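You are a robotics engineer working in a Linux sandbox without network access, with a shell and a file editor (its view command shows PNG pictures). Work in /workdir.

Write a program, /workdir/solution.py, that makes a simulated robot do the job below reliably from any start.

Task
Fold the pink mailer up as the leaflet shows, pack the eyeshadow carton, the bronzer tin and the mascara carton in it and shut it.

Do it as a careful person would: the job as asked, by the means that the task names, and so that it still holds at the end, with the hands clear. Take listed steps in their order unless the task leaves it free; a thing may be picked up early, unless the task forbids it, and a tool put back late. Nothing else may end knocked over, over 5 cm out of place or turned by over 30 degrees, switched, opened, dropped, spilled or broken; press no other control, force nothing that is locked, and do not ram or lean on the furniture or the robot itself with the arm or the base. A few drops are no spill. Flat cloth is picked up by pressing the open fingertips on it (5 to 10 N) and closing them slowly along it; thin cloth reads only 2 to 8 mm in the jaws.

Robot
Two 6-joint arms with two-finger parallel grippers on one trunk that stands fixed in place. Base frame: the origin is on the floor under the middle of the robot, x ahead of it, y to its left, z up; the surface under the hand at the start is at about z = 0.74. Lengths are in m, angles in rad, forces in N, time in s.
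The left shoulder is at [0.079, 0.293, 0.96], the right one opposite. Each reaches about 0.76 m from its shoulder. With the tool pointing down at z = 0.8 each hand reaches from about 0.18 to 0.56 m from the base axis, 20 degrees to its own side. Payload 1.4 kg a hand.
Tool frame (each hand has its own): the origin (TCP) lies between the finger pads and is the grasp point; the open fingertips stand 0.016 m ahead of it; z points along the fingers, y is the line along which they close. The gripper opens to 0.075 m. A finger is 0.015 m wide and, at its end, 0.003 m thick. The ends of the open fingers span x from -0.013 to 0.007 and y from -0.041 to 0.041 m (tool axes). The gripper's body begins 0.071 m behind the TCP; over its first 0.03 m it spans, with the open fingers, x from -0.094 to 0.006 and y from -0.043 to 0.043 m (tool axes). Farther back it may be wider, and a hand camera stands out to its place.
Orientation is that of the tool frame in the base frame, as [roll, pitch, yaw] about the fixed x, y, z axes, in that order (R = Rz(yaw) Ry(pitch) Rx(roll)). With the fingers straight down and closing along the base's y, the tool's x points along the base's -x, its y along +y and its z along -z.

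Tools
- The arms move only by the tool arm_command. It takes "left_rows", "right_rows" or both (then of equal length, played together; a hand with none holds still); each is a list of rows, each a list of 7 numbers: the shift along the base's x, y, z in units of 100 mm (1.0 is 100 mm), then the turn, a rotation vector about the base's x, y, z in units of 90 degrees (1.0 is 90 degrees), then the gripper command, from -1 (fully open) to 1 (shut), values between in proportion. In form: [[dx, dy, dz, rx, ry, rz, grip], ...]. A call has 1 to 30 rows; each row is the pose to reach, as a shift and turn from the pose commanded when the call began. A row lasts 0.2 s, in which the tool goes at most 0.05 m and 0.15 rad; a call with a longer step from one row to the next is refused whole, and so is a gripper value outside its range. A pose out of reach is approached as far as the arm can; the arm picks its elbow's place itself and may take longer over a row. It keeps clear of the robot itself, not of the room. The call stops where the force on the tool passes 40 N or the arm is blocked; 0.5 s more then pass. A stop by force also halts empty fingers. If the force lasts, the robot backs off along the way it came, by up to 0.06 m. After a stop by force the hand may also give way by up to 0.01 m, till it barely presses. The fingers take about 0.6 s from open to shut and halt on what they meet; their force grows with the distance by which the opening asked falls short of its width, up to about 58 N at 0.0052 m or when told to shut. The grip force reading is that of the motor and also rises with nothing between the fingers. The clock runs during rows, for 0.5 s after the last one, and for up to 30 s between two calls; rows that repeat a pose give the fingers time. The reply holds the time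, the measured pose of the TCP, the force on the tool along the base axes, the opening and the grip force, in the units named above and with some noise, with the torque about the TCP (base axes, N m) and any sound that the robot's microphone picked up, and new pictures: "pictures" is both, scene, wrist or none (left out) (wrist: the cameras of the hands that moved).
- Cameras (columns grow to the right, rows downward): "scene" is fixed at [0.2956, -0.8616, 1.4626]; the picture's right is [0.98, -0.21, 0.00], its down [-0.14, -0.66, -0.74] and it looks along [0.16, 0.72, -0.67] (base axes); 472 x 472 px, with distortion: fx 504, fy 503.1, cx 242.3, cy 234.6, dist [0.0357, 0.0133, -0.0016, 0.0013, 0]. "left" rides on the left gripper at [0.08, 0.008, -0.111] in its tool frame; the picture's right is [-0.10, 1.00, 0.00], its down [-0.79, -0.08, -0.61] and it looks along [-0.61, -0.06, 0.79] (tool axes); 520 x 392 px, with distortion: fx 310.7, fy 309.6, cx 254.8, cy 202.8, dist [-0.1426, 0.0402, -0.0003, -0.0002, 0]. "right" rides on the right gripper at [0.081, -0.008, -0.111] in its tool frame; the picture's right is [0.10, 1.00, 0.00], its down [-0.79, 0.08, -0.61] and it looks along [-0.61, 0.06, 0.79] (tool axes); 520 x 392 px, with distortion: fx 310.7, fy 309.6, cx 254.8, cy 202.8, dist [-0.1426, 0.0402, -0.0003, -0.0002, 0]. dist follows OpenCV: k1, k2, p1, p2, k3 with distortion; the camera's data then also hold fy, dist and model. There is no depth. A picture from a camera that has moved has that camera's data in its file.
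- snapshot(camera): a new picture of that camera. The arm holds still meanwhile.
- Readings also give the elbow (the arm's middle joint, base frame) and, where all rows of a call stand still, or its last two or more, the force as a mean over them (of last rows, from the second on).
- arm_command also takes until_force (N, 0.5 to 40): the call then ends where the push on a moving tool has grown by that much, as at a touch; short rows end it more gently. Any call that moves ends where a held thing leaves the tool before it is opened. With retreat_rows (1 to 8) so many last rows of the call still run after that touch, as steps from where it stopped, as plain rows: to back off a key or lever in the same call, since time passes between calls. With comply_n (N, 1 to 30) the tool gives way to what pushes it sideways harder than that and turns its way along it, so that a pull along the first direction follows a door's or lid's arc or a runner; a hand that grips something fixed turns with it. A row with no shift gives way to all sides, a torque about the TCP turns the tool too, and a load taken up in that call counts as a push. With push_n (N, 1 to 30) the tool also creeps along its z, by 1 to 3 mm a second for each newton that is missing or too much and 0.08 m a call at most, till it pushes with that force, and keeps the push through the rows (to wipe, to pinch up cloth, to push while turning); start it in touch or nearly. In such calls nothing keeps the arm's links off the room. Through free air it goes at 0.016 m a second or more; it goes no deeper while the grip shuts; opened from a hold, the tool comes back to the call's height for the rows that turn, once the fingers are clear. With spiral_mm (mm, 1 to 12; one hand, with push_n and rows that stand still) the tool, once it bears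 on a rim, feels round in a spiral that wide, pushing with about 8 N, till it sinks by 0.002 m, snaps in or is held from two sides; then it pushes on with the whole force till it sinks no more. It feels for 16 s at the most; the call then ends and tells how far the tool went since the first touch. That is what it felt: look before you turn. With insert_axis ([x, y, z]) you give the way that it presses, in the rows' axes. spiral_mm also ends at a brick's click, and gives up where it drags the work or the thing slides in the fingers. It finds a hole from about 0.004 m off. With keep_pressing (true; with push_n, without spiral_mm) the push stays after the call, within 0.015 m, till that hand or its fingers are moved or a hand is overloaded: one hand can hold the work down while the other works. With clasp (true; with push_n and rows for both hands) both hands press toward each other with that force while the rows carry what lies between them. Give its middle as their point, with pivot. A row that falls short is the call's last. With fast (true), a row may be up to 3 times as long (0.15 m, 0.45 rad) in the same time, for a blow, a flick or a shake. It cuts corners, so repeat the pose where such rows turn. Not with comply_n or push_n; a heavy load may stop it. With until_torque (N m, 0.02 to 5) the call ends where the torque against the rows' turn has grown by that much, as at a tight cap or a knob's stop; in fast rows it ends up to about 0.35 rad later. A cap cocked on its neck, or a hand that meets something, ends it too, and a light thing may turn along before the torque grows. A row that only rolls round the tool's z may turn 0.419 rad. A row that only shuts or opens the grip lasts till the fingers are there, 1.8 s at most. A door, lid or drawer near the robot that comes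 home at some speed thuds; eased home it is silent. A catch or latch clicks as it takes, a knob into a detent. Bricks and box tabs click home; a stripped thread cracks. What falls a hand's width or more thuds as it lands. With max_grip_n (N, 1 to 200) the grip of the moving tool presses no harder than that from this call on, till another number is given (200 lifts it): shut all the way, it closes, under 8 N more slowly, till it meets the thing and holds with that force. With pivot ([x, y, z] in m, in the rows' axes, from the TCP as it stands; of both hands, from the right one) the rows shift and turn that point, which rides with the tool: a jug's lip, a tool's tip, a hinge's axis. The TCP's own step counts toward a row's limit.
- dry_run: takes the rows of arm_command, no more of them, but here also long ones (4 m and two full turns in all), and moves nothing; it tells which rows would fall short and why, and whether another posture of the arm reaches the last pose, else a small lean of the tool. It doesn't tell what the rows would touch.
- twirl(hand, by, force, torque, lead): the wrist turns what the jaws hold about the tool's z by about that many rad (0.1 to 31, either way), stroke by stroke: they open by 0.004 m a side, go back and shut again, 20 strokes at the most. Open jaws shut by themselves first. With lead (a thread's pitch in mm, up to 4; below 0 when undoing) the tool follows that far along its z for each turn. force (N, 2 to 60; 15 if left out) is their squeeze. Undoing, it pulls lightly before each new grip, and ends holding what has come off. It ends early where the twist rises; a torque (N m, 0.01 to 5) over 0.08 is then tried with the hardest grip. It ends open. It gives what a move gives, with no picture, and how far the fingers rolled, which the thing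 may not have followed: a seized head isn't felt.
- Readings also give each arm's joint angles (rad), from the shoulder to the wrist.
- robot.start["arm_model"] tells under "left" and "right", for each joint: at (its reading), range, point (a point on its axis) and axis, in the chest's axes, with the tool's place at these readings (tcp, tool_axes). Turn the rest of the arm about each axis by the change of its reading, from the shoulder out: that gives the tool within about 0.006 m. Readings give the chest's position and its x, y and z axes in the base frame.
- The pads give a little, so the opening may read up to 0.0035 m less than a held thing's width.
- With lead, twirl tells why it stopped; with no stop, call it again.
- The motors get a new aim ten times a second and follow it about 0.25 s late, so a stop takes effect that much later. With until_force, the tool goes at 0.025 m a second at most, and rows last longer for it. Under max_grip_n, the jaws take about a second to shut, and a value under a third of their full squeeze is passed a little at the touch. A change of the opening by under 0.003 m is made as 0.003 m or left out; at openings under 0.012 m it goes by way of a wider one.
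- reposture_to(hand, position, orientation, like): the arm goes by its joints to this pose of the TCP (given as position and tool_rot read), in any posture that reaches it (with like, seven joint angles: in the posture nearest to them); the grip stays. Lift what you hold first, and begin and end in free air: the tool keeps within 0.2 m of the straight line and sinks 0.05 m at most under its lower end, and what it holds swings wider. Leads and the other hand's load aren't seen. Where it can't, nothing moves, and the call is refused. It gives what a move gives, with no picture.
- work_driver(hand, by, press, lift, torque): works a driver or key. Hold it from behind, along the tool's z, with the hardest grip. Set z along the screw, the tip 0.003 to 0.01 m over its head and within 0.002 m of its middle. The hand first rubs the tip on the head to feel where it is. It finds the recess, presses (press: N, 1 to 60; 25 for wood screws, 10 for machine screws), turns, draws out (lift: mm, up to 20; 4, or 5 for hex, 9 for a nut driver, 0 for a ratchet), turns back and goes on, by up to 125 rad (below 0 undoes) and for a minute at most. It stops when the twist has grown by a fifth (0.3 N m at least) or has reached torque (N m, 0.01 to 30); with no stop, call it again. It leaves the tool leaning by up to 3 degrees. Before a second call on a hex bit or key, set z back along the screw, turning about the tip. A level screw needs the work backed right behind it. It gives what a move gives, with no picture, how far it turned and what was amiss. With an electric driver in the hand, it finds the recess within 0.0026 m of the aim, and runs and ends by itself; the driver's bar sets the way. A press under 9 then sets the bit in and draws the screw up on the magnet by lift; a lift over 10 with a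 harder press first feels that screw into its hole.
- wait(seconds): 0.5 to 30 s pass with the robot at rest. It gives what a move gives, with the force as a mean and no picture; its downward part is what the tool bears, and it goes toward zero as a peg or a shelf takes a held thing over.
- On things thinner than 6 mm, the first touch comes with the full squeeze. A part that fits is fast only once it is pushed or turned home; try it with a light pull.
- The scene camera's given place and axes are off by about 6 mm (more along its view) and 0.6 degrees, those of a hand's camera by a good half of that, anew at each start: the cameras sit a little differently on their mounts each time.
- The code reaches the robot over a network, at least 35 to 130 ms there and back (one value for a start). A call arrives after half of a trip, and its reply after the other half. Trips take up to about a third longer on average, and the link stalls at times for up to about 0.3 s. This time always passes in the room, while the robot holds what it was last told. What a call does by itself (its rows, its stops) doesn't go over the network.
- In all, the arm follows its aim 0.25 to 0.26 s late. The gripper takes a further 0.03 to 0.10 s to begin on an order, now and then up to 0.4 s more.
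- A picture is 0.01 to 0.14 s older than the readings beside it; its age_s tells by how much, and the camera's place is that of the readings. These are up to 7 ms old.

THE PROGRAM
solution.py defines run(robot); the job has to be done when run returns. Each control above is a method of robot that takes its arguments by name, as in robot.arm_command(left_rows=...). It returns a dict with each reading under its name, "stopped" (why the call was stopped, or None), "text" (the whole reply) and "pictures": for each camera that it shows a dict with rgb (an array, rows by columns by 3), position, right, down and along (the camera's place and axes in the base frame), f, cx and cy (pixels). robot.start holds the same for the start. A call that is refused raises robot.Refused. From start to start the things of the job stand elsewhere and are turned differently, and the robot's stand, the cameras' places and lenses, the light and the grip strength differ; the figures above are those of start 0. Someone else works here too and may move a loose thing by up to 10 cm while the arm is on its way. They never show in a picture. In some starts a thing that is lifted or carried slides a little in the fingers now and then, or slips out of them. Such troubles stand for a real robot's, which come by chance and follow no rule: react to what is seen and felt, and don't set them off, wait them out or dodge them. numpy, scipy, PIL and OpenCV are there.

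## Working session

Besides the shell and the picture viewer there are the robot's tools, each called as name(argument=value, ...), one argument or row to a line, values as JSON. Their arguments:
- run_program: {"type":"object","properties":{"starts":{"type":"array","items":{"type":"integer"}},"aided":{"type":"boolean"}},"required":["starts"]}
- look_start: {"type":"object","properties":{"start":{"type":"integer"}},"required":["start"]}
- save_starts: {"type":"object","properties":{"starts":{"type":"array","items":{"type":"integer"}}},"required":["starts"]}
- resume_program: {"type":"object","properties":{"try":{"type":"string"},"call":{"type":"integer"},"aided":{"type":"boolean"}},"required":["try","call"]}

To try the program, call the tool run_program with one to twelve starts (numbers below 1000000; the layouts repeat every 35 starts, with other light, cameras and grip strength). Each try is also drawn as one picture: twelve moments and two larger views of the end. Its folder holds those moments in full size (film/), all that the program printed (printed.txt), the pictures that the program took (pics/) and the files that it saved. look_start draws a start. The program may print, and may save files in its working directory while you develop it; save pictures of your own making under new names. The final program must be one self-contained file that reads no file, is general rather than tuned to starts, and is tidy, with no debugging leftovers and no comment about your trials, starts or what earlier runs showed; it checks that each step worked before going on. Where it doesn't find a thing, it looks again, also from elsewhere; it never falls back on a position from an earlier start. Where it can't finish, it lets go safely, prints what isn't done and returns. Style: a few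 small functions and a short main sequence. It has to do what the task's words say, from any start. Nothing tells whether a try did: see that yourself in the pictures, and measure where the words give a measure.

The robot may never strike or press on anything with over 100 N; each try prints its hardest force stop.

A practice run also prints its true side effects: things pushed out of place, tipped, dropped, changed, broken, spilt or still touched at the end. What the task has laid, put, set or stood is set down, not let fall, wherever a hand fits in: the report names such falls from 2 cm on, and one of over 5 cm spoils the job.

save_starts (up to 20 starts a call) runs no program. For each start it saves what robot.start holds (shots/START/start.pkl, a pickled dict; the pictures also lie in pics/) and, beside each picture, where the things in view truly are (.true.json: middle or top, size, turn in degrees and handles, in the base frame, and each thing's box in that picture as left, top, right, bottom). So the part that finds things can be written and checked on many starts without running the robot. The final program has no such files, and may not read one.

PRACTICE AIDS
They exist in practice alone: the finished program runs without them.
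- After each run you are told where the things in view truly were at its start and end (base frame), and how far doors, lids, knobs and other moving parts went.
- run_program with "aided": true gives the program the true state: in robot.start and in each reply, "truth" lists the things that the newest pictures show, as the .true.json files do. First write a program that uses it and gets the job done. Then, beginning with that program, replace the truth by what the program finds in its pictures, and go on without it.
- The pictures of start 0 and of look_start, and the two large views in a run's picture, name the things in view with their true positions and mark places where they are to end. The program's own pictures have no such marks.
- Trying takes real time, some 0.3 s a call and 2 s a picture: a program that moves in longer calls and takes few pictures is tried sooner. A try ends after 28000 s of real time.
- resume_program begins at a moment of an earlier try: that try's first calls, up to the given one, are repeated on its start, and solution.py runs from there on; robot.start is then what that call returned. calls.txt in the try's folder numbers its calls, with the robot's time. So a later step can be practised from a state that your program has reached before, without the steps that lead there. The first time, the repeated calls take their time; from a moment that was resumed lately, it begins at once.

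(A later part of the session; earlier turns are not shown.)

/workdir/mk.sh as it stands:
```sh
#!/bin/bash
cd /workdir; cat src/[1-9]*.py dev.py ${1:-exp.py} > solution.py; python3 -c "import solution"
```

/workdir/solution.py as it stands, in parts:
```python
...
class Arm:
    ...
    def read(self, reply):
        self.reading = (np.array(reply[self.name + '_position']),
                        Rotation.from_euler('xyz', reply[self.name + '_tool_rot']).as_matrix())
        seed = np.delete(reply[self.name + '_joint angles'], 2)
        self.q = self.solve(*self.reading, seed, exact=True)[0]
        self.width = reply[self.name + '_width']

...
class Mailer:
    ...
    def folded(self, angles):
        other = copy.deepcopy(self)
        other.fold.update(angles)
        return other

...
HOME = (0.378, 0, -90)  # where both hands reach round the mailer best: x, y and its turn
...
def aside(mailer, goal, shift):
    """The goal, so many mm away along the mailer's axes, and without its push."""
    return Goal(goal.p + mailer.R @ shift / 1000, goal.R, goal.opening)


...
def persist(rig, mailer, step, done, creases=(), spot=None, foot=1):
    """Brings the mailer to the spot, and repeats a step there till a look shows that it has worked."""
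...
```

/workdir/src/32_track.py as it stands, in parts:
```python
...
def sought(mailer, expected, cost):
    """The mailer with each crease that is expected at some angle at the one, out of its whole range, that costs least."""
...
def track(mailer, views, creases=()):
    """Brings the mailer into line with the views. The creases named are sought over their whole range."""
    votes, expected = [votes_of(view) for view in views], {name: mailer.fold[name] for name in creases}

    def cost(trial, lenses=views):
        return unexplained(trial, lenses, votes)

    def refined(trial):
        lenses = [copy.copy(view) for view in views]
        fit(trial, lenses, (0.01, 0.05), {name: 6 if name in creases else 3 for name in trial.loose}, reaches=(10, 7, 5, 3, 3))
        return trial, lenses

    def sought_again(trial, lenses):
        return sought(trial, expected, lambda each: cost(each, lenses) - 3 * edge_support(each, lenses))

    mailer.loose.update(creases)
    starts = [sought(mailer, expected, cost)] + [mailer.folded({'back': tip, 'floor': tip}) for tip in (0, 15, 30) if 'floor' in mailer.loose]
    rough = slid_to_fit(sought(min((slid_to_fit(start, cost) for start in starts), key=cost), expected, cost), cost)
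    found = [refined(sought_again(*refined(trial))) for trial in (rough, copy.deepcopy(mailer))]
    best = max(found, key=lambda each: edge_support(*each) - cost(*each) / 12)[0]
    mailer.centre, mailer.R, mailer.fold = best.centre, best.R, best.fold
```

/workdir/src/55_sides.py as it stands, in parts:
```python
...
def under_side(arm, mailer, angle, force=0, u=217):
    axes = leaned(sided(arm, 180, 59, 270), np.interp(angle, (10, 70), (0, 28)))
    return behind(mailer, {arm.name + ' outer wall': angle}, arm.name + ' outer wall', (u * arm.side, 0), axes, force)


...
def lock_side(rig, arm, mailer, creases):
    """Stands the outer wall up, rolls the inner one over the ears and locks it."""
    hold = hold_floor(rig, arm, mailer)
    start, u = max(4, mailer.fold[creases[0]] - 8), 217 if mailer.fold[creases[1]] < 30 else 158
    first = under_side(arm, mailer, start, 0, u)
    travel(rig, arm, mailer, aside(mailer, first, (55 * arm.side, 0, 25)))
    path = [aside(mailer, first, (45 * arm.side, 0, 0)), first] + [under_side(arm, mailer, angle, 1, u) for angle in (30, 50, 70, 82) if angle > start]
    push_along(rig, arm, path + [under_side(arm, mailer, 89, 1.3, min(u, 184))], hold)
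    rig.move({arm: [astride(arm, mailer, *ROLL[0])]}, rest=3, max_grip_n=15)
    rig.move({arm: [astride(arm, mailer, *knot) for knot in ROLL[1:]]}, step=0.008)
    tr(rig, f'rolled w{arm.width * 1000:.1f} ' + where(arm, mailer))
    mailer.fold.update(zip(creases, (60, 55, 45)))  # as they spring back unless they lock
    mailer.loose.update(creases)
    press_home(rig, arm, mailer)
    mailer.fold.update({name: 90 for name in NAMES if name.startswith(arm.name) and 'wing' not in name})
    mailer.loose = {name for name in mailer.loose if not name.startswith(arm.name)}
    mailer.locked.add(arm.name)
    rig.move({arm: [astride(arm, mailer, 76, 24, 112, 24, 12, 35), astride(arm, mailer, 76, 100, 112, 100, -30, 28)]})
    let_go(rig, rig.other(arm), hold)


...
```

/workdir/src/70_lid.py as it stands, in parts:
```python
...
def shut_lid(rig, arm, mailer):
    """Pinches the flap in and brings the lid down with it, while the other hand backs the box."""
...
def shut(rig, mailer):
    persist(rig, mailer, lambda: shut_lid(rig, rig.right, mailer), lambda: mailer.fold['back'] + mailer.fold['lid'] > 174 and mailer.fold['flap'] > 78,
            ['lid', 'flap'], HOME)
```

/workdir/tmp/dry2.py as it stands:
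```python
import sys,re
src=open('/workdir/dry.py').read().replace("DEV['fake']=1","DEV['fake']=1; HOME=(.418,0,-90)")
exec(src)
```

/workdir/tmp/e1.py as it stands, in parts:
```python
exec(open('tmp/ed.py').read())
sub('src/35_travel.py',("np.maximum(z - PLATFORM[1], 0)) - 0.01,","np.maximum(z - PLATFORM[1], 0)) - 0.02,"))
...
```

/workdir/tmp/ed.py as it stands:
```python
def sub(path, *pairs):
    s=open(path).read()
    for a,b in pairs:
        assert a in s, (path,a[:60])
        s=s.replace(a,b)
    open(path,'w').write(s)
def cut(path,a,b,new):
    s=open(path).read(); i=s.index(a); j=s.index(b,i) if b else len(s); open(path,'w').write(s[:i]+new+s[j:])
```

resume_program(
  try="076_start44",
  call=286,
  aided=true,
)

```text
start 44: the program ran to its end; ended at 998 s after 101 calls; force stops 0; side effects: none; picture: runs/077_start44/film.png
truly, at the start (base frame, m): pink mailer middle [0.428, -0.028, 0.741], turned -68.0 degrees; eyeshadow carton middle [0.477, 0.372, 0.748], turned -162.0 degrees; pink mailer inside top [0.432, -0.027, 0.743], turned -68.0 degrees; bronzer tin middle [0.603, 0.346, 0.748], turned -40.0 degrees; mascara carton middle [0.531, -0.422, 0.749], turned 132.0 degrees; pink mailer front wall middle [0.343, -0.063, 0.741], turned to 0.0 degrees (shut 90.0, open 0.0); pink mailer left inner wall middle [0.35, 0.167, 0.741], turned to 0.0 degrees (shut 90.0, open 0.0); pink mailer left wall top middle [0.364, 0.132, 0.741], turned to 0.0 degrees (shut 90.0, open 0.0); pink mailer left outer wall middle [0.378, 0.096, 0.741], turned to -0.0 degrees (shut 90.0, open 0.0); pink mailer left front ear middle [0.3, 0.049, 0.741], turned to -0.0 degrees (shut 90.0, open 0.0); pink mailer right front ear middle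 [0.389, -0.174, 0.741], turned to -0.0 degrees (shut 90.0, open 0.0); pink mailer left back ear middle [0.468, 0.117, 0.741], turned to 0.0 degrees (shut 90.0, open 0.0); pink mailer right outer wall middle [0.479, -0.153, 0.741], turned to -0.0 degrees (shut 90.0, open 0.0); pink mailer right wall top middle [0.493, -0.189, 0.741], turned to 0.0 degrees (shut 90.0, open 0.0); pink mailer back wall middle [0.514, 0.006, 0.741], turned to -0.0 degrees (shut 90.0, open 0.0); pink mailer right inner wall middle [0.507, -0.224, 0.741], turned to 0.0 degrees (shut 90.0, open 0.0)
truly, at the end (base frame, m): pink mailer middle [0.441, 0.002, 0.741], turned -89.0 degrees; eyeshadow carton middle [0.482, 0.295, 0.748], turned -161.0 degrees; pink mailer inside top [0.445, 0.002, 0.743], turned -89.0 degrees; bronzer tin middle [0.603, 0.346, 0.748], turned -40.0 degrees; mascara carton middle [0.531, -0.422, 0.749], turned 132.0 degrees; pink mailer left wall top middle [0.439, 0.097, 0.813], turned to 89.2 degrees (shut 90.0, open 0.0); pink mailer left lid wing middle [0.499, 0.116, 0.867], turned to 1.3 degrees (shut 90.0, open 0.0); pink mailer right wall top middle [0.442, -0.093, 0.812], turned to 90.6 degrees (shut 90.0, open 0.0); pink mailer right lid wing middle [0.503, -0.111, 0.867], turned to 0.0 degrees (shut 90.0, open 0.0); pink mailer left outer wall middle [0.439, 0.1, 0.777], turned to 89.6 degrees (shut 90.0, open 0.0); pink mailer right outer wall middle [0.442, -0.097, 0.777], turned to 89.6 degrees (shut 90.0, open 0.0); pink mailer left inner wall middle [0.439, 0.093, 0.778], turned to 90.2 degrees (shut 90.0, open 0.0); pink mailer right inner wall middle [0.442, -0.09, 0.777], turned to 88.8 degrees (shut 90.0, open 0.0); pink mailer right back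 ear middle [0.474, -0.093, 0.776], turned to 89.5 degrees (shut 90.0, open 0.0); pink mailer front wall middle [0.384, 0.001, 0.777], turned to 89.3 degrees (shut 90.0, open 0.0); pink mailer tuck flap middle [0.505, 0.003, 0.954], turned to -0.0 degrees (shut 90.0, open 0.0)
truly, parts that move: pink mailer front wall turns from 90 (shut) to 0 (open) degrees: 0 at the start, 0 to 147.1 on the way, 89.3 at the end; pink mailer left inner wall turns from 90 (shut) to 0 (open) degrees: 0 at the start, 0 to 113.6 on the way, 90.2 at the end; pink mailer left wall top turns from 90 (shut) to 0 (open) degrees: 0 at the start, -0.2 to 90.2 on the way, 89.2 at the end; pink mailer left outer wall turns from 90 (shut) to 0 (open) degrees: -0 at the start, -0.3 to 91.7 on the way, 89.6 at the end; pink mailer left front ear turns from 90 (shut) to 0 (open) degrees: -0 at the start, -27.9 to 153.6 on the way, 89.5 at the end; pink mailer right front ear turns from 90 (shut) to 0 (open) degrees: -0 at the start, -27.9 to 156.3 on the way, 89.5 at the end; pink mailer left back ear turns from 90 (shut) to 0 (open) degrees: 0 at the start, -38.4 to 163.3 on the way, 89.5 at the end; pink mailer right outer wall turns from 90 (shut) to 0 (open) degrees: -0 at the start, -0 to 90.4 on the way, 89.6 at the end
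from 076_start44/s5 725.4
306 TROUBLE test
356 TROUBLE test
[s6 call 387 t=998]
DONE
```

```bash
cd /workdir; grep -E 'TROUBLE|==|rolled' runs/077_start44/log.txt | cut -c1-170; grep -E '\*|pos|looks' tmp/ev076.txt | grep -vE '^[^*]*\*[LR]BE:90>(9|10)[0-9]/[89][0-9][^*]*$' | cut -c1-110 | head -40; ./mk.sh; IK=1 python3 dry2.py 0 0 076_12 076_21 076_44 076_11 2>&1 | tail; IK=1 python3 dry2.py 3 3 076_12 076_13 2>&1 | tail
```

```text
296 == 430,-0,-90 err 2,-2,-0.9 LFE:81/75 | @441,2,0,-89,0 FW=88 LOW=8
303 rolled w33.5 l[-84.  19.  21.] e[3. 3. 4.] FW=82 LBE=92 LFE=91 LIW=87 LOW=90 LWT=70 eyes=482,295,8,-161,0
306 TROUBLE test BW=82 LBE=90 LIW=108 LWT=67
318 == 430,1,-89 err 3,-2,-0.1 LWT:57/39 LIW:48/67 LFE:81/89 LBE:99/89 | LIW=67 LOW=51 LWT=39
325 rolled w34.7 l[-83.  15.  17.] e[ 4. -1.  0.] LIW=99 LOW=89 LWT=59
341 == 431,2,-90 err 4,-0,-0.6 | 
348 rolled w32.8 r[83. 18. 21.] e[-4.  2.  4.] RBE=93 RFE=90 RIW=58 ROW=90 RWT=99
356 TROUBLE test RBE=90 RIW=103 RWT=76
368 == 432,1,-89 err 4,-1,-0.3 ROW:104/90 RWT:55/78 RIW:45/102 RFE:78/90 | 
375 rolled w33.1 r[86. 15. 15.] e[-1. -1. -2.] RIW=101 RWT=79
387 == 432,2,-89 err 4,-0,-0.1 | BW=89
076_12/376 *ROW:90>95/90
076_13/256 *RFE:90>91/84
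076_13/643 *LLW:90>86/93
076_13/668 *RLW:90>118/102
076_44/502 *TF:57>76/56
076_50/239 *RFE:90>97/92
330 looks, mean time 3.13
fold_ear:26 rbody 12:16
```

```bash
cd /workdir; cat > final.py <<'E'
# builds the final solution.py: src without the logging lines
import glob, re
out = []
for f in sorted(glob.glob('src/[1-9]*.py')):
    for line in open(f).read().split('\n')[:-1]:
        if re.match(r"\s*(tr\(|log_look\(|log_sight\(|log_survey\(|report\(|s = f?'|s \+= )", line): continue
        out.append(line)
open('solution.py', 'w').write('\n'.join(out) + '\n')
E
python3 final.py; python3 -c "import solution"; python3 -m pyflakes solution.py 2>&1 | head; grep -nE "\btr\(|where\(|tab\(|log_|report|print|truth|pickle|open\(" solution.py | cut -c1-150; wc solution.py; awk 'length>140' solution.py | wc -l; cat src/40_calib.py; sed -n 1,140p src/20_model.py
```

```text
python3.13: No module named pyflakes
386:                    for v, u in np.argwhere(panel.mask[::4, ::4])])
478:        return np.where(((r2 == 1.8) | (X[:, 2] < 0.02))[:, None], -1e4, bent * self.f + self.middle)
499:    far = -start[..., 2] / np.where(np.abs(way[..., 2]) < 1e-9, 1e-9, way[..., 2])
501:    return np.where(MASKS[np.arange(len(R))[:, None], v, u] & (far > 0), far, np.inf).min(0)
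516:    seen = np.where(kind == CREASE, (into_parent * aside).sum(1) < -0.05, np.abs(face) > 0.12)
517:    point = point + np.where((kind == CREASE)[:, None], aside, normal * np.sign(face)[:, None]) * CARD / 2000
524:    seen &= view.shows(pixel, 5) & (inside > 1 - near) & (beyond > np.where(kind == SLOT, 1 - near, 1 + near))
703:        plain = (view.light[tuple(edges['pixel'].astype(int).T[::-1])] > view.dark) * np.where(edges['card'], 0.3, 1)
1825:        print('The mailer is folded, packed and shut.')
1828:        print(f'Stopped, as {trouble}. Not done: ' + ', '.join(name for name, _ in todo) + '.')
 1828 11554 89280 solution.py
3


# ------------------------------------------------------------------------------ learning the arms' errors

FINGER_ENDS = np.array([[0.006, -0.04, 0.016], [0.006, 0.04, 0.016]]) - TIP
SURVEY = [LOOKOUT, ((0.38, -0.10, 0.96), 0, 0, 202), ((0.40, -0.12, 0.90), 90, 6, 253),
          ((0.40, -0.14, 0.85), 90, 39, 270), ((0.36, -0.16, 0.84), 79, 52, 176), ((0.36, 0.00, 0.87), 0, 0, 145),
          ((0.44, 0.02, 0.85), 22, 28, 177), ((0.48, -0.06, 0.87), 72, 18, 298), ((0.34, -0.06, 0.86), 90, 22, 288),
          ((0.46, -0.08, 0.84), 66, 51, 272), ((0.32, -0.18, 0.87), 0, 0, 231), LOOKOUT]


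def fingertip_pixels(arm, view, error):
    lens = copy.copy(view)
    lens.C, lens.R = arm.lens(error)
    return lens.project(FINGER_ENDS)


def sighting(arm, view, mailer):
    """The camera's pose as the flat blank shows it, or None where the blank's outline isn't found."""
    (edges,), spread = fit(mailer, [view], camera=(0.015, 0.06), reaches=(40, 30, 20, 12, 8, 5, 3, 3, 3))
    if agreeing(edges).sum() < max(50, 0.45 * len(edges['panel'])):
        return None
    spread = spread[-6:, -6:] + np.diag(np.repeat([0.0005, 0.002], 3) ** 2)
    tips = [find_fingertip(view, guess) for guess in fingertip_pixels(arm, view, arm.error)]
    return dict(arm=arm, view=view, place=mailer.local(view.pivot), axes=mailer.R.T @ view.R,
                weight=np.linalg.cholesky(np.linalg.inv(spread)).T, tips=tips)


def learn_errors(rig, mailer, sightings):
    """Finds the arms' errors and the blank's pose that best explain the sightings. Returns each one's misfit."""
    def unpack(x):
        return Mailer(x[0], x[1], np.degrees(x[2])), dict(zip(rig.arms, x[3:].reshape(2, -1)))

    def misfits(x):
        blank, errors = unpack(x)
        for s in sightings:
            C, R = s['arm'].camera(s['view'].joints, errors[s['arm']])
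            yield s['weight'] @ np.r_[blank.world(s['place']) - (C - 0.08 * R[:, 2]), turn_of(blank.R @ s['axes'] @ R.T)]

    def residuals(x):
        errors = unpack(x)[1]
        fingers = [(fingertip_pixels(arm, view, errors[arm])[k] - pixel) / 0.5 for arm, view, k, pixel in tips]
        return np.concatenate([*misfits(x), *fingers, *(error / Arm.ERROR_SIZE for error in errors.values())])

    tips = []
    for arm in rig.arms:
        for k in range(2):
            seen = [s for s in sightings if s['arm'] is arm and s['tips'][k] is not None]
            if seen:
                tips.append((arm, seen[0]['view'], k, np.median([s['tips'][k] for s in seen], 0)))
    x = np.r_[mailer.centre[:2], np.radians(mailer.yaw), rig.left.error, rig.right.error]
    x = least_squares(residuals, x, loss='soft_l1', f_scale=2, x_scale=0.01, ftol=1e-4, max_nfev=30).x
    blank, errors = unpack(x)
    mailer.centre, mailer.R = blank.centre, blank.R
    rig.left.error, rig.right.error = errors.values()
    return np.array([np.linalg.norm(m) for m in misfits(x)])


def survey(rig, mailer):
    """Looks at the flat blank from many sides and learns the arms' errors. Returns the sightings that agree."""
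    sightings = []
    for arm in rig.arms:
        for pose in SURVEY:
            with contextlib.suppress(Trouble):
                travel(rig, arm, mailer, mirrored(arm, *pose), rest=1)
            found = sighting(arm, rig.view(arm), mailer)
            sightings += [found] if found else []
            if found and sum(s['arm'] is arm for s in sightings) <= 4:
                learn_errors(rig, mailer, sightings)
    misfit = learn_errors(rig, mailer, sightings) if sightings else []
    tr(rig, f'misfit {np.round(misfit).astype(int)}')
    return [s for s, each in zip(sightings, misfit) if each < 7]


def calibrate(rig):
    """Finds the blank, and learns from views of it how each arm's readings err. Also returns how far off the leaflet is."""
    for _ in range(3):
        park(rig, Mailer(0.4, 0, -90))
        scene = View(rig.robot.snapshot(camera='scene')['pictures']['scene'])
        mailer = find_blank([rig.view(rig.left), rig.view(rig.right), scene, scene])
        sightings = survey(rig, mailer) if mailer else []
        if all(sum(s['arm'] is arm for s in sightings) >= 7 for arm in rig.arms):
            log_survey(rig, mailer, sightings)
            return mailer, find_leaflet([s['view'] for s in sightings])
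    raise Trouble('the flat mailer is not found')


# ------------------------------------------------------------------------------ the mailer's shape

CARD = 3.0  # The mailer's own measures are in mm: u to its right, v toward its lid, z up from the table.


class Panel:
    """A flat piece of the blank: its outline, which sides of that are cut edges, and its crease."""

    def __init__(self, parent, hinge, out, outline, cuts):
        self.parent, self.cuts = parent, cuts
        self.hinge, self.out = np.r_[hinge, 0.0], np.r_[out, 0.0]
        self.axis = np.cross(self.out, UP)
        self.outline = np.array(outline, float)
        self.mask = np.zeros((460, 520), np.uint8)
        cv2.fillPoly(self.mask, [np.round((self.outline + (260, 140)) * 16).astype(np.int32)], 1, shift=4)


def die_cut():
    def both(half):
        return half + [(-u, v) for u, v in half[::-1] if u]

    notch = [(11, -127.2), (9.5, -121.7), (5.5, -117.7), (0, -116.2)]
    tuck = [(82.7, 237), (82.7, 282), (79.3, 292), (72, 299.6), (63, 302.3)]
    ear = [(95, 59), (142, 59), (146.2, 63), (146.2, 108.2), (123, 123), (95, 125.5)]
    wing = [(86.8, 129.3), (100, 131.2), (115, 138.8), (130, 152), (141.3, 165.8), (148.3, 177.5), (148.3, 209.5), (86.8, 231)]
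    inner = [(176.1, -53), (244, -50.5), (244, -39), (244, -19), (244, 19), (244, 39), (244, 50.5), (176.1, 53)]
    panels = {
        'floor': Panel(None, (0, 56.5), (0, -1), both([(98.3, -56.5), (98.3, 56.5)]), []),
        'front': Panel('floor', (0, -56.5), (0, -1), both([(95, -56.5), (95, -127.2)] + notch), range(1, 9)),
        'back': Panel('floor', (0, 56.5), (0, 1), both([(95, 56.5), (95, 127.4)]), []),
        'lid': Panel('back', (0, 127.4), (0, 1), both([(86.8, 127.4), (86.8, 237)]), []),
        'flap': Panel('lid', (0, 237), (0, 1), both(tuck), range(9))}
    for side, s in (('right', 1), ('left', -1)):
        for name, parent, outline, cuts in (
                ('outer wall', 'floor', [(98.3, -57.6), (169.4, -57.6), (169.4, 57.6), (98.3, 57.6)], [0, 2]),
                ('wall top', side + ' outer wall', [(169.4, -53), (176.1, -53), (176.1, 53), (169.4, 53)], [0, 2]),
                ('inner wall', side + ' wall top', inner, [0, 1, 3, 5, 6]),
                ('front ear', 'front', [(u, -v) for u, v in ear], [0, 2, 3, 4]),
                ('back ear', 'back', ear, [0, 2, 3, 4]),
                ('wing', 'lid', wing, range(7))):
            panels[side + ' ' + name] = Panel(parent, (s * outline[0][0], 0), (s, 0), np.multiply(outline, (s, 1)), cuts)
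    return panels


PANELS = die_cut()
NAMES = list(PANELS)


def carriers(name):
    """The creases that move this panel."""
    return [name] + carriers(PANELS[name].parent) if name else []


CUT, CREASE, SLOT = range(3)


def edge_points():
    """Points along all edges: panel, u, v, the way out of the card (two numbers) and the kind of edge."""
    points = []

    def line(k, a, b, out, kind):
        n = max(1, round(np.linalg.norm(b - a) / 4))
        points.extend([k, *(a + (i + 0.5) / n * (b - a)), *out, kind] for i in range(n))

    for k, panel in enumerate(PANELS.values()):
        outline = panel.outline
        sense = np.sign(cv2.contourArea(outline.astype(np.float32), True))
        for i in panel.cuts:
            a, b = outline[i], outline[(i + 1) % len(outline)]
            line(k, a, b, sense * unit([b[1] - a[1], a[0] - b[0]]), CUT)
        if panel.parent:
            line(k, *outline[np.abs((outline - panel.hinge[:2]) @ panel.out[:2]) < 0.1], -panel.out[:2], CREASE)
    for s, t in ((1, 1), (1, -1), (-1, 1), (-1, -1)):
        slot = np.array([(89.3, 18.3), (92.7, 18.3), (92.7, 39.7), (89.3, 39.7)]) * (s, t)
        for a, b, out in ((0, 3, (s, 0)), (1, 2, (-s, 0)), (0, 1, (0, t)), (3, 2, (0, -t))):
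            line(0, slot[a], slot[b], out, SLOT)
    return np.array(points)


EDGES = edge_points()
MOVED_BY = np.array([[crease in carriers(name) for crease in NAMES] for name in NAMES])
CORNERS = np.array([(k, u, v) for k, panel in enumerate(PANELS.values()) for u, v in panel.outline])
SURFACE = np.array([(k, 4 * u - 260, 4 * v - 140) for k, panel in enumerate(PANELS.values())
                    for v, u in np.argwhere(panel.mask[::4, ::4])])
MASKS = np.array([panel.mask for panel in PANELS.values()], bool)


class Mailer:
    """Where the mailer lies, and how far each crease is folded (degrees). The floor's fold is how far it has tipped back."""

    def __init__(self, x, y, yaw):
        self.centre, self.R = np.array([x, y, TABLE]), yawed(yaw)
        self.fold = dict.fromkeys(NAMES, 0.0)
        self.loose = set()  # the creases that may give a little at any time
        self.locked = set()  # the sides whose tabs have clicked home

    @property
    def yaw(self):
        return np.degrees(np.arctan2(self.R[1, 0], self.R[0, 0]))

    def folded(self, angles):
        other = copy.deepcopy(self)
        other.fold.update(angles)
        return other

    def shifted(self, uvz):
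        other = copy.deepcopy(self)
        other.centre = self.world(uvz)
        return other

    def laid(self, x, y, yaw):
        other = copy.deepcopy(self)
        other.centre, other.R = np.array([x, y, TABLE]), yawed(yaw)
        return other

    def world(self, uvz):
        return self.centre + np.asarray(uvz) @ self.R.T / 1000

    def local(self, point):
        return (point - self.centre) @ self.R * 1000

    def frames(self):
        """Each panel's turn and shift: from a point of the flat blank's middle plane (m) to the room."""
        frames = {None: (self.R, self.world([0, 0, CARD / 2]))}
        for name, panel in PANELS.items():
            R, t = frames[panel.parent]
            bend, hinge = turn(panel.axis * np.radians(self.fold[name])), panel.hinge / 1000
            frames[name] = (R @ bend, t + R @ (hinge - bend @ hinge))
        return tuple(np.array(each) for each in zip(*map(frames.get, NAMES)))

    def on(self, name, uvz):
        """Where a point of the flat blank has got to with its panel."""
        R, t = (each[NAMES.index(name)] for each in self.frames())
        return t + np.asarray(uvz) @ R.T / 1000

    def surface(self, points=SURFACE):
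        """Points all over the card, or those given by panel, u and v."""
        R, t = (each[points[:, 0].astype(int)] for each in self.frames())
```

```bash
cd /workdir; python3 - <<'E'
exec(open('tmp/ed.py').read())
sub('src/70_lid.py',("""    persist(rig, mailer, lambda: shut_lid(rig, rig.right, mailer), lambda: mailer.fold['back'] + mailer.fold['lid'] > 174 and mailer.fold['flap'] > 78,
            ['lid', 'flap'], HOME)
""","""    def is_shut():
        return mailer.fold['back'] + mailer.fold['lid'] > 174 and mailer.fold['flap'] > 78

    persist(rig, mailer, lambda: shut_lid(rig, rig.right, mailer), is_shut, ['lid', 'flap'], HOME)
"""))
sub('src/55_sides.py',("""    path = [aside(mailer, first, (45 * arm.side, 0, 0)), first] + [under_side(arm, mailer, angle, 1, u) for angle in (30, 50, 70, 82) if angle > start]
""","""    path = [aside(mailer, first, (45 * arm.side, 0, 0)), first]
    path += [under_side(arm, mailer, angle, 1, u) for angle in (30, 50, 70, 82) if angle > start]
"""))
E
python3 final.py; python3 - <<'E'
import ast
src=open('solution.py').read(); T=ast.parse(src)
loads={n.id for n in ast.walk(T) if isinstance(n,ast.Name) and isinstance(n.ctx,ast.Load)}|{n.attr for n in ast.walk(T) if isinstance(n,ast.Attribute) and isinstance(n.ctx,ast.Load)}
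for n in ast.walk(T):
    if isinstance(n,(ast.FunctionDef,ast.ClassDef)) and n.name not in loads and n.name not in('run','__init__'): print('unused def',n.name)
    if isinstance(n,ast.FunctionDef):
        L={x.id for x in ast.walk(n) if isinstance(x,ast.Name) and isinstance(x.ctx,ast.Load)}
        S={x.id for x in ast.walk(n) if isinstance(x,ast.Name) and isinstance(x.ctx,ast.Store)}|{a.arg for a in n.args.args}
        u=S-L-{'_','self'}
        if u: print(n.name,u)
for n in T.body:
    if isinstance(n,ast.Assign):
        for x in ast.walk(n.targets[0]):
            if isinstance(x,ast.Name) and x.id not in loads: print('unused const',x.id)
import builtins, solution
print('undefined', {n.id for n in ast.walk(T) if isinstance(n,ast.Name) and isinstance(n.ctx,ast.Load)}-{x.id for x in ast.walk(T) if isinstance(x,ast.Name) and isinstance(x.ctx,ast.Store)}-{a.arg for a in ast.walk(T) if isinstance(a,ast.arg)}-set(dir(builtins))-set(vars(solution))-{n.name for n in ast.walk(T) if isinstance(n,(ast.FunctionDef,ast.ExceptHandler))})
print([i+1 for i,l in enumerate(src.split('\n')) if len(l)>140])
E
sed -n '/^def press_home/,/^def lock_side(/p' solution.py; cp solution.py tmp/final_v1.py
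```

```text
undefined set()
[734]
def press_home(rig, arm, mailer):
    """Presses the flat double wall down till its tabs click into the floor, and seats it with the palm of the open hand."""
    clicks, pinch = rig.clicks, astride(arm, mailer, 85, 17, 103, 17, 16, 35)
    press = aside(mailer, pinch, (0, 0, -7))._replace(push=-31 * UP, at=np.array([0, 0, -0.084]))
    for attempt in range(8):
        grip = pinch_flat(rig, arm, pinch)
        if grip <= 14 + 3 * attempt and rig.clicks == clicks:
            with contextlib.suppress(Stopped):
                rig.move({arm: [press._replace(opening=SHUT)]}, rest=10)
            rig.move({arm: [press._replace(opening=SHUT, push=np.zeros(3))]}, rest=1)
        rig.move({arm: [aside(mailer, pinch, (-3 * arm.side, 0, 3))]}, rest=2)
        if rig.clicks > clicks:
            with contextlib.suppress(Stopped):
                rig.move({arm: [pinch, press]}, rest=4)
            rig.move({arm: [pinch]})
            return
    raise Trouble(f'the tabs of the {arm.name} wall do not lock')


def lock_side(rig, arm, mailer, creases):
```

```bash
cd /workdir; python3 - <<'E'
exec(open('tmp/ed.py').read())
sub('src/32_track.py',("""    starts = [sought(mailer, expected, cost)] + [mailer.folded({'back': tip, 'floor': tip}) for tip in (0, 15, 30) if 'floor' in mailer.loose]
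""","""    starts = [sought(mailer, expected, cost)]
    starts += [mailer.folded({'back': tip, 'floor': tip}) for tip in (0, 15, 30) if 'floor' in mailer.loose]
"""))
E
python3 final.py; python3 -c "import solution"; cp solution.py tmp/final_v1.py; md5sum solution.py
```

```text
8ccef71bfc8ca90ecb597c8dcb74a412  solution.py
```

run_program(
  starts=[57,58,59,61,63,64,65,67,68,69,47,48],
)

```text
start 57: the program ran to its end; ended at 1508 s after 603 calls; force stops 2, the hardest at 40 N; side effects: none; picture: runs/078_start57/film.png
truly, at the start (base frame, m): pink mailer middle [0.444, 0.065, 0.741], turned -110.0 degrees; eyeshadow carton middle [0.322, 0.368, 0.748], turned -49.0 degrees; pink mailer inside top [0.448, 0.064, 0.743], turned -110.0 degrees; bronzer tin middle [0.455, 0.416, 0.748], turned -105.0 degrees; mascara carton middle [0.482, -0.387, 0.749], turned 154.0 degrees; pink mailer right front ear middle [0.317, -0.016, 0.741], turned to -0.0 degrees (shut 90.0, open 0.0); pink mailer right inner wall middle [0.371, -0.133, 0.741], turned to 0.0 degrees (shut 90.0, open 0.0); pink mailer right wall top middle [0.384, -0.097, 0.741], turned to 0.0 degrees (shut 90.0, open 0.0); pink mailer front wall middle [0.358, 0.097, 0.741], turned to 0.0 degrees (shut 90.0, open 0.0); pink mailer right outer wall middle [0.398, -0.061, 0.741], turned to -0.0 degrees (shut 90.0, open 0.0); pink mailer left front ear middle [0.4, 0.209, 0.741], turned to -0.0 degrees (shut 90.0, open 0.0); pink mailer left outer wall middle [0.49, 0.191, 0.741], turned to -0.0 degrees (shut 90.0, open 0.0); pink mailer right back ear middle [0.487, -0.079, 0.741], turned to 0.0 degrees (shut 90.0, open 0.0); pink mailer left wall top middle [0.503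, 0.227, 0.741], turned to 0.0 degrees (shut 90.0, open 0.0); pink mailer left inner wall middle [0.517, 0.263, 0.741], turned to 0.0 degrees (shut 90.0, open 0.0); pink mailer back wall middle [0.53, 0.033, 0.741], turned to -0.0 degrees (shut 90.0, open 0.0)
truly, at the end (base frame, m): pink mailer right wall top middle [0.392, -0.094, 0.812], turned to 90.8 degrees (shut 90.0, open 0.0); pink mailer left wall top middle [0.374, 0.095, 0.813], turned to 88.7 degrees (shut 90.0, open 0.0); pink mailer right outer wall middle [0.392, -0.098, 0.777], turned to 89.6 degrees (shut 90.0, open 0.0); pink mailer left outer wall middle [0.374, 0.099, 0.777], turned to 89.6 degrees (shut 90.0, open 0.0); pink mailer right lid wing middle [0.393, -0.086, 0.784], turned to 89.7 degrees (shut 90.0, open 0.0); pink mailer right inner wall middle [0.391, -0.09, 0.777], turned to 88.6 degrees (shut 90.0, open 0.0); pink mailer left inner wall middle [0.374, 0.092, 0.778], turned to 90.7 degrees (shut 90.0, open 0.0); pink mailer left lid wing middle [0.377, 0.086, 0.784], turned to 93.2 degrees (shut 90.0, open 0.0); pink mailer lid middle [0.383, 0.001, 0.81], turned to 91.4 degrees (shut 90.0, open 0.0); pink mailer front wall middle [0.326, -0.005, 0.777], turned to 89.3 degrees (shut 90.0, open 0.0); pink mailer back wall middle [0.438, 0.006, 0.777], turned to 91.0 degrees (shut 90.0, open 0.0)
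truly, parts that move: pink mailer right front ear turns from 90 (shut) to 0 (open) degrees: -0 at the start, -58.5 to 153.7 on the way, 89.5 at the end; pink mailer right inner wall turns from 90 (shut) to 0 (open) degrees: 0 at the start, -0.1 to 106.5 on the way, 88.6 at the end; pink mailer right wall top turns from 90 (shut) to 0 (open) degrees: 0 at the start, -0.1 to 99.5 on the way, 90.8 at the end; pink mailer front wall turns from 90 (shut) to 0 (open) degrees: 0 at the start, 0 to 155.2 on the way, 89.3 at the end; pink mailer right outer wall turns from 90 (shut) to 0 (open) degrees: -0 at the start, -0.2 to 90.3 on the way, 89.6 at the end; pink mailer left front ear turns from 90 (shut) to 0 (open) degrees: -0 at the start, -58.5 to 157.6 on the way, 89.5 at the end; pink mailer left outer wall turns from 90 (shut) to 0 (open) degrees: -0 at the start, -0.2 to 90.5 on the way, 89.6 at the end; pink mailer right back ear turns from 90 (shut) to 0 (open) degrees: 0 at the start, -39.4 to 152.4 on the way, 89.5 at the end
The mailer is folded, packed and shut.

start 58: the program ran to its end; ended at 1302 s after 534 calls; force stops 0; side effects: none; picture: runs/078_start58/film.png
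truly, at the start (base frame, m): pink mailer middle [0.367, -0.064, 0.741], turned -76.0 degrees; eyeshadow carton middle [0.366, 0.249, 0.748], turned 85.0 degrees; pink mailer inside top [0.371, -0.063, 0.743], turned -76.0 degrees; bronzer tin middle [0.454, 0.273, 0.748], turned -16.0 degrees; mascara carton middle [0.457, -0.407, 0.749], turned -5.0 degrees; pink mailer left inner wall middle [0.317, 0.141, 0.741], turned to 0.0 degrees (shut 90.0, open 0.0); pink mailer left wall top middle [0.326, 0.104, 0.741], turned to 0.0 degrees (shut 90.0, open 0.0); pink mailer right outer wall middle [0.399, -0.194, 0.741], turned to -0.0 degrees (shut 90.0, open 0.0); pink mailer left outer wall middle [0.335, 0.066, 0.741], turned to -0.0 degrees (shut 90.0, open 0.0); pink mailer right front ear middle [0.308, -0.202, 0.741], turned to -0.0 degrees (shut 90.0, open 0.0); pink mailer right wall top middle [0.409, -0.231, 0.741], turned to 0.0 degrees (shut 90.0, open 0.0); pink mailer left front ear middle [0.25, 0.031, 0.741], turned to -0.0 degrees (shut 90.0, open 0.0); pink mailer right inner wall middle [0.418, -0.269, 0.741], turned to 0.0 degrees (shut 90.0, open 0.0); pink mailer front wall middle [0.278, -0.086, 0.741], turned to 0.0 degrees (shut 90.0, open 0.0); pink mailer right back ear middle [0.484, -0.159, 0.741], turned to 0.0 degrees (shut 90.0, open 0.0); pink mailer left back ear middle [0.426, 0.075, 0.741], turned to 0.0 degrees (shut 90.0, open 0.0)
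truly, at the end (base frame, m): pink mailer left wall top middle [0.383, 0.097, 0.813], turned to 89.8 degrees (shut 90.0, open 0.0); pink mailer right wall top middle [0.394, -0.093, 0.812], turned to 90.4 degrees (shut 90.0, open 0.0); pink mailer left outer wall middle [0.383, 0.1, 0.777], turned to 89.6 degrees (shut 90.0, open 0.0); pink mailer right outer wall middle [0.394, -0.097, 0.777], turned to 89.6 degrees (shut 90.0, open 0.0); pink mailer left inner wall middle [0.383, 0.093, 0.778], turned to 89.6 degrees (shut 90.0, open 0.0); pink mailer right inner wall middle [0.394, -0.089, 0.778], turned to 89.0 degrees (shut 90.0, open 0.0); pink mailer lid middle [0.389, 0.002, 0.81], turned to 91.4 degrees (shut 90.0, open 0.0); pink mailer front wall middle [0.332, -0.002, 0.777], turned to 89.3 degrees (shut 90.0, open 0.0); red t-shirt middle [0.602, 0.505, 0.779], its own corners (two of the hem, then the upper outer ends) [[0.614, 0.418, 0.742], [0.583, 0.522, 0.741], [0.735, 0.438, 0.753], [0.546, 0.439, 0.741]], the middle of its top edge [0.634, 0.625, 0.744], 12% lying open
truly, parts that move: pink mailer left inner wall turns from 90 (shut) to 0 (open) degrees: 0 at the start, 0 to 110.8 on the way, 89.6 at the end; pink mailer left wall top turns from 90 (shut) to 0 (open) degrees: 0 at the start, -0.3 to 90.1 on the way, 89.8 at the end; pink mailer right outer wall turns from 90 (shut) to 0 (open) degrees: -0 at the start, -0 to 90.4 on the way, 89.6 at the end; pink mailer left outer wall turns from 90 (shut) to 0 (open) degrees: -0 at the start, -0.1 to 91.1 on the way, 89.6 at the end; pink mailer right front ear turns from 90 (shut) to 0 (open) degrees: -0 at the start, -30.9 to 157 on the way, 89.5 at the end; pink mailer right wall top turns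 from 90 (shut) to 0 (open) degrees: 0 at the start, -0.1 to 99.4 on the way, 90.4 at the end; pink mailer left front ear turns from 90 (shut) to 0 (open) degrees: -0 at the start, -30.9 to 155.5 on the way, 89.5 at the end; pink mailer right inner wall turns from 90 (shut) to 0 (open) degrees: 0 at the start, 0 to 106.8 on the way, 89 at the end
The mailer is folded, packed and shut.

start 59: the program ran to its end; ended at 445 s after 250 calls; force stops 0; side effects: none; picture: runs/078_start59/film.png
truly, at the start (base frame, m): pink mailer middle [0.324, -0.085, 0.741], turned -91.0 degrees; eyeshadow carton middle [0.242, 0.227, 0.748], turned 122.0 degrees; pink mailer inside top [0.328, -0.085, 0.743], turned -91.0 degrees; bronzer tin middle [0.369, 0.342, 0.748], turned -96.0 degrees; mascara carton middle [0.388, -0.487, 0.749], turned 164.0 degrees; pink mailer right outer wall middle [0.322, -0.219, 0.741], turned to -0.0 degrees (shut 90.0, open 0.0); pink mailer right front ear middle [0.232, -0.204, 0.741], turned to -0.0 degrees (shut 90.0, open 0.0); pink mailer right wall top middle [0.322, -0.258, 0.741], turned to 0.0 degrees (shut 90.0, open 0.0); pink mailer front wall middle [0.232, -0.084, 0.741], turned to 0.0 degrees (shut 90.0, open 0.0); pink mailer left front ear middle [0.235, 0.036, 0.741], turned to -0.0 degrees (shut 90.0, open 0.0); pink mailer left wall top middle [0.326, 0.087, 0.741], turned to 0.0 degrees (shut 90.0, open 0.0); pink mailer left outer wall middle [0.326, 0.049, 0.741], turned to -0.0 degrees (shut 90.0, open 0.0); pink mailer left inner wall middle [0.326, 0.126, 0.741], turned to 0.0 degrees (shut 90.0, open 0.0); pink mailer right inner wall middle [0.321, -0.296, 0.741], turned to 0.0 degrees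 (shut 90.0, open 0.0); pink mailer right back ear middle [0.413, -0.207, 0.741], turned to 0.0 degrees (shut 90.0, open 0.0); pink mailer back wall middle [0.416, -0.087, 0.741], turned to -0.0 degrees (shut 90.0, open 0.0)
truly, at the end (base frame, m): pink mailer middle [0.324, -0.085, 0.741], turned -91.0 degrees; eyeshadow carton middle [0.326, 0.431, 0.748], turned 109.0 degrees; pink mailer inside top [0.328, -0.085, 0.743], turned -91.0 degrees; bronzer tin middle [0.263, 0.354, 0.748], turned -86.0 degrees; mascara carton middle [0.388, -0.487, 0.749], turned 164.0 degrees; pink mailer right inner wall middle [0.321, -0.296, 0.741], turned to 0.0 degrees (shut 90.0, open 0.0); pink mailer right wall top middle [0.322, -0.258, 0.741], turned to 0.0 degrees (shut 90.0, open 0.0); pink mailer right outer wall middle [0.322, -0.219, 0.741], turned to -0.0 degrees (shut 90.0, open 0.0); pink mailer left inner wall middle [0.326, 0.126, 0.741], turned to 0.0 degrees (shut 90.0, open 0.0); pink mailer right front ear middle [0.232, -0.204, 0.741], turned to -0.0 degrees (shut 90.0, open 0.0); pink mailer right back ear middle [0.413, -0.207, 0.741], turned to 0.0 degrees (shut 90.0, open 0.0); pink mailer left wall top middle [0.326, 0.087, 0.741], turned to 0.0 degrees (shut 90.0, open 0.0); red t-shirt middle [0.503, 0.514, 0.784], its own corners (two of the hem, then the upper outer ends) [[0.51, 0.42, 0.743], [0.484, 0.524, 0.742], [0.631, 0.433, 0.752], [0.443, 0.445, 0.741]], the middle of its top edge [0.534, 0.624, 0.745], 12% lying open; pink mailer left outer wall middle [0.326, 0.049, 0.741], turned to -0.0 degrees (shut 90.0, open 0.0); pink mailer left front ear middle [0.235, 0.036, 0.741], turned to -0.0 degrees (shut 90.0, open 0.0); pink mailer right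 lid wing middle [0.504, -0.201, 0.741], turned to 0.0 degrees (shut 90.0, open 0.0)
truly, parts that move: pink mailer right outer wall turns from 90 (shut) to 0 (open) degrees: -0 at the start, -0 to -0 on the way, -0 at the end; pink mailer right front ear turns from 90 (shut) to 0 (open) degrees: -0 at the start, -0 to -0 on the way, -0 at the end; pink mailer right wall top turns from 90 (shut) to 0 (open) degrees: 0 at the start, 0 to 0 on the way, 0 at the end; pink mailer front wall turns from 90 (shut) to 0 (open) degrees: 0 at the start, 0 to 0 on the way, 0 at the end; pink mailer left front ear turns from 90 (shut) to 0 (open) degrees: -0 at the start, -0 to -0 on the way, -0 at the end; pink mailer left wall top turns from 90 (shut) to 0 (open) degrees: 0 at the start, 0 to 0 on the way, 0 at the end; pink mailer left outer wall turns from 90 (shut) to 0 (open) degrees: -0 at the start, -0 to -0 on the way, -0 at the end; pink mailer left inner wall turns from 90 (shut) to 0 (open) degrees: 0 at the start, 0 to 0 on the way, 0 at the end
Stopped, as the bronzer tin stays in the way. Not done: making room for the blank, the front wall, the back wall, the ears, the outer side walls, the inner side walls, packing the mascara carton, packing the eyeshadow carton, packing the bronzer tin, the lid's wings and flap, shutting the lid.

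start 61: the program ran to its end; ended at 1258 s after 495 calls; force stops 0; side effects: none; picture: runs/078_start61/film.png
truly, at the start (base frame, m): pink mailer middle [0.42, -0.042, 0.741], turned -83.0 degrees; eyeshadow carton middle [0.372, 0.285, 0.748], turned 143.0 degrees; pink mailer inside top [0.424, -0.041, 0.743], turned -83.0 degrees; bronzer tin middle [0.541, 0.314, 0.748], turned -142.0 degrees; mascara carton middle [0.529, -0.412, 0.749], turned 117.0 degrees; pink mailer right front ear middle [0.345, -0.172, 0.741], turned to -0.0 degrees (shut 90.0, open 0.0); pink mailer front wall middle [0.329, -0.053, 0.741], turned to 0.0 degrees (shut 90.0, open 0.0); pink mailer right outer wall middle [0.437, -0.175, 0.741], turned to -0.0 degrees (shut 90.0, open 0.0); pink mailer right wall top middle [0.441, -0.214, 0.741], turned to 0.0 degrees (shut 90.0, open 0.0); pink mailer right inner wall middle [0.446, -0.251, 0.741], turned to 0.0 degrees (shut 90.0, open 0.0); pink mailer left front ear middle [0.316, 0.066, 0.741], turned to -0.0 degrees (shut 90.0, open 0.0); pink mailer left inner wall middle [0.394, 0.168, 0.741], turned to 0.0 degrees (shut 90.0, open 0.0); pink mailer left wall top middle [0.399, 0.13, 0.741], turned to 0.0 degrees (shut 90.0, open 0.0); pink mailer right back ear middle [0.525, -0.15, 0.741], turned to 0.0 degrees (shut 90.0, open 0.0); pink mailer left outer wall middle [0.404, 0.091, 0.741], turned to -0.0 degrees (shut 90.0, open 0.0); pink mailer back wall middle [0.512, -0.031, 0.741], turned to -0.0 degrees (shut 90.0, open 0.0)
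truly, at the end (base frame, m): pink mailer right wall top middle [0.399, -0.089, 0.812], turned to 90.7 degrees (shut 90.0, open 0.0); pink mailer left wall top middle [0.386, 0.101, 0.813], turned to 89.6 degrees (shut 90.0, open 0.0); pink mailer right outer wall middle [0.4, -0.092, 0.777], turned to 89.6 degrees (shut 90.0, open 0.0); pink mailer left outer wall middle [0.386, 0.104, 0.777], turned to 89.6 degrees (shut 90.0, open 0.0); pink mailer right inner wall middle [0.399, -0.085, 0.777], turned to 88.7 degrees (shut 90.0, open 0.0); pink mailer right lid wing middle [0.4, -0.08, 0.784], turned to 90.6 degrees (shut 90.0, open 0.0); pink mailer left inner wall middle [0.386, 0.097, 0.778], turned to 89.8 degrees (shut 90.0, open 0.0); pink mailer left lid wing middle [0.388, 0.092, 0.784], turned to 91.9 degrees (shut 90.0, open 0.0); pink mailer lid middle [0.393, 0.006, 0.81], turned to 91.4 degrees (shut 90.0, open 0.0); pink mailer front wall middle [0.336, 0.002, 0.777], turned to 89.3 degrees (shut 90.0, open 0.0); pink mailer back wall middle [0.448, 0.01, 0.777], turned to 91.1 degrees (shut 90.0, open 0.0)
truly, parts that move: pink mailer right front ear turns from 90 (shut) to 0 (open) degrees: -0 at the start, -47.8 to 158.1 on the way, 89.5 at the end; pink mailer front wall turns from 90 (shut) to 0 (open) degrees: 0 at the start, 0 to 152.1 on the way, 89.3 at the end; pink mailer right outer wall turns from 90 (shut) to 0 (open) degrees: -0 at the start, -0.3 to 90.4 on the way, 89.6 at the end; pink mailer right wall top turns from 90 (shut) to 0 (open) degrees: 0 at the start, -0.1 to 99.2 on the way, 90.7 at the end; pink mailer right inner wall turns from 90 (shut) to 0 (open) degrees: 0 at the start, 0 to 107.1 on the way, 88.7 at the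 end; pink mailer left front ear turns from 90 (shut) to 0 (open) degrees: -0 at the start, -47.8 to 155.7 on the way, 89.5 at the end; pink mailer left inner wall turns from 90 (shut) to 0 (open) degrees: 0 at the start, -0.1 to 110.8 on the way, 89.8 at the end; pink mailer left wall top turns from 90 (shut) to 0 (open) degrees: 0 at the start, -0.2 to 90.1 on the way, 89.6 at the end
The mailer is folded, packed and shut.

start 63: the program ran to its end; ended at 1355 s after 552 calls; force stops 0; side effects: none; picture: runs/078_start63/film.png
truly, at the start (base frame, m): pink mailer middle [0.436, 0.051, 0.741], turned -71.0 degrees; eyeshadow carton middle [0.464, 0.358, 0.748], turned -176.0 degrees; pink mailer inside top [0.439, 0.053, 0.743], turned -71.0 degrees; bronzer tin middle [0.614, 0.32, 0.748], turned -93.0 degrees; mascara carton middle [0.455, -0.322, 0.749], turned -159.0 degrees; pink mailer left inner wall middle [0.368, 0.251, 0.741], turned to 0.0 degrees (shut 90.0, open 0.0); pink mailer left wall top middle [0.38, 0.215, 0.741], turned to 0.0 degrees (shut 90.0, open 0.0); pink mailer left outer wall middle [0.393, 0.178, 0.741], turned to -0.0 degrees (shut 90.0, open 0.0); pink mailer left front ear middle [0.311, 0.136, 0.741], turned to -0.0 degrees (shut 90.0, open 0.0); pink mailer front wall middle [0.349, 0.022, 0.741], turned to 0.0 degrees (shut 90.0, open 0.0); pink mailer right front ear middle [0.389, -0.091, 0.741], turned to -0.0 degrees (shut 90.0, open 0.0); pink mailer left back ear middle [0.483, 0.194, 0.741], turned to 0.0 degrees (shut 90.0, open 0.0); pink mailer right outer wall middle [0.479, -0.075, 0.741], turned to -0.0 degrees (shut 90.0, open 0.0); pink mailer right wall top middle [0.491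, -0.112, 0.741], turned to 0.0 degrees (shut 90.0, open 0.0); pink mailer back wall middle [0.523, 0.081, 0.741], turned to -0.0 degrees (shut 90.0, open 0.0); pink mailer left lid wing middle [0.572, 0.217, 0.741], turned to 0.0 degrees (shut 90.0, open 0.0)
truly, at the end (base frame, m): pink mailer left wall top middle [0.37, 0.085, 0.812], turned to 90.7 degrees (shut 90.0, open 0.0); pink mailer right wall top middle [0.38, -0.105, 0.813], turned to 88.7 degrees (shut 90.0, open 0.0); pink mailer left outer wall middle [0.37, 0.088, 0.777], turned to 89.6 degrees (shut 90.0, open 0.0); pink mailer right outer wall middle [0.38, -0.109, 0.777], turned to 89.6 degrees (shut 90.0, open 0.0); pink mailer left inner wall middle [0.37, 0.081, 0.777], turned to 88.7 degrees (shut 90.0, open 0.0); pink mailer left lid wing middle [0.372, 0.076, 0.784], turned to 91.8 degrees (shut 90.0, open 0.0); pink mailer right inner wall middle [0.379, -0.102, 0.778], turned to 90.7 degrees (shut 90.0, open 0.0); pink mailer lid middle [0.375, -0.01, 0.81], turned to 91.5 degrees (shut 90.0, open 0.0); pink mailer front wall middle [0.318, -0.013, 0.777], turned to 89.4 degrees (shut 90.0, open 0.0)
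truly, parts that move: pink mailer left inner wall turns from 90 (shut) to 0 (open) degrees: 0 at the start, 0 to 110 on the way, 88.7 at the end; pink mailer left wall top turns from 90 (shut) to 0 (open) degrees: 0 at the start, -0.3 to 91 on the way, 90.7 at the end; pink mailer left outer wall turns from 90 (shut) to 0 (open) degrees: -0 at the start, -0.1 to 90.9 on the way, 89.6 at the end; pink mailer left front ear turns from 90 (shut) to 0 (open) degrees: -0 at the start, -36.1 to 156.9 on the way, 89.5 at the end; pink mailer front wall turns from 90 (shut) to 0 (open) degrees: 0 at the start, 0 to 149.1 on the way, 89.4 at the end; pink mailer right front ear turns from 90 (shut) to 0 (open) degrees: -0 at the start, -36.1 to 157.2 on the way, 89.5 at the end; pink mailer left back ear turns from 90 (shut) to 0 (open) degrees: 0 at the start, -46.8 to 157.9 on the way, 89.5 at the end; pink mailer right outer wall turns from 90 (shut) to 0 (open) degrees: -0 at the start, -0.3 to 90.4 on the way, 89.6 at the end
The mailer is folded, packed and shut.

start 64: the program ran to its end; ended at 1242 s after 509 calls; force stops 0; side effects: none; picture: runs/078_start64/film.png
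truly, at the start (base frame, m): pink mailer middle [0.442, -0.048, 0.741], turned -75.0 degrees; eyeshadow carton middle [0.474, 0.254, 0.748], turned 11.0 degrees; pink mailer inside top [0.446, -0.047, 0.743], turned -75.0 degrees; bronzer tin middle [0.592, 0.225, 0.748], turned -47.0 degrees; mascara carton middle [0.474, -0.431, 0.749], turned -8.0 degrees; pink mailer left inner wall middle [0.386, 0.155, 0.741], turned to 0.0 degrees (shut 90.0, open 0.0); pink mailer right front ear middle [0.386, -0.188, 0.741], turned to -0.0 degrees (shut 90.0, open 0.0); pink mailer left wall top middle [0.396, 0.118, 0.741], turned to 0.0 degrees (shut 90.0, open 0.0); pink mailer left outer wall middle [0.407, 0.081, 0.741], turned to -0.0 degrees (shut 90.0, open 0.0); pink mailer front wall middle [0.354, -0.072, 0.741], turned to 0.0 degrees (shut 90.0, open 0.0); pink mailer left front ear middle [0.323, 0.044, 0.741], turned to -0.0 degrees (shut 90.0, open 0.0); pink mailer right outer wall middle [0.477, -0.178, 0.741], turned to -0.0 degrees (shut 90.0, open 0.0); pink mailer right wall top middle [0.488, -0.215, 0.741], turned to 0.0 degrees (shut 90.0, open 0.0); pink mailer left back ear middle [0.498, 0.092, 0.741], turned to 0.0 degrees (shut 90.0, open 0.0); pink mailer right inner wall middle [0.498, -0.252, 0.741], turned to 0.0 degrees (shut 90.0, open 0.0); pink mailer right back ear middle [0.561, -0.14, 0.741], turned to 0.0 degrees (shut 90.0, open 0.0)
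truly, at the end (base frame, m): pink mailer left wall top middle [0.366, 0.097, 0.813], turned to 88.5 degrees (shut 90.0, open 0.0); pink mailer right wall top middle [0.38, -0.093, 0.812], turned to 90.5 degrees (shut 90.0, open 0.0); pink mailer left outer wall middle [0.366, 0.1, 0.777], turned to 89.6 degrees (shut 90.0, open 0.0); pink mailer right outer wall middle [0.381, -0.096, 0.777], turned to 89.6 degrees (shut 90.0, open 0.0); pink mailer left inner wall middle [0.367, 0.093, 0.778], turned to 91.0 degrees (shut 90.0, open 0.0); pink mailer left lid wing middle [0.369, 0.089, 0.784], turned to 90.7 degrees (shut 90.0, open 0.0); pink mailer right inner wall middle [0.38, -0.089, 0.777], turned to 88.9 degrees (shut 90.0, open 0.0); pink mailer right lid wing middle [0.381, -0.083, 0.784], turned to 93.3 degrees (shut 90.0, open 0.0); pink mailer lid middle [0.374, 0.002, 0.81], turned to 91.4 degrees (shut 90.0, open 0.0); pink mailer front wall middle [0.317, -0.002, 0.777], turned to 89.3 degrees (shut 90.0, open 0.0); pink mailer back wall middle [0.429, 0.006, 0.777], turned to 91.1 degrees (shut 90.0, open 0.0); red t-shirt middle [0.653, 0.464, 0.784], its own corners (two of the hem, then the upper outer ends) [[0.66, 0.37, 0.743], [0.634, 0.474, 0.742], [0.781, 0.383, 0.752], [0.593, 0.395, 0.741]], the middle of its top edge [0.684, 0.574, 0.745], 12% lying open
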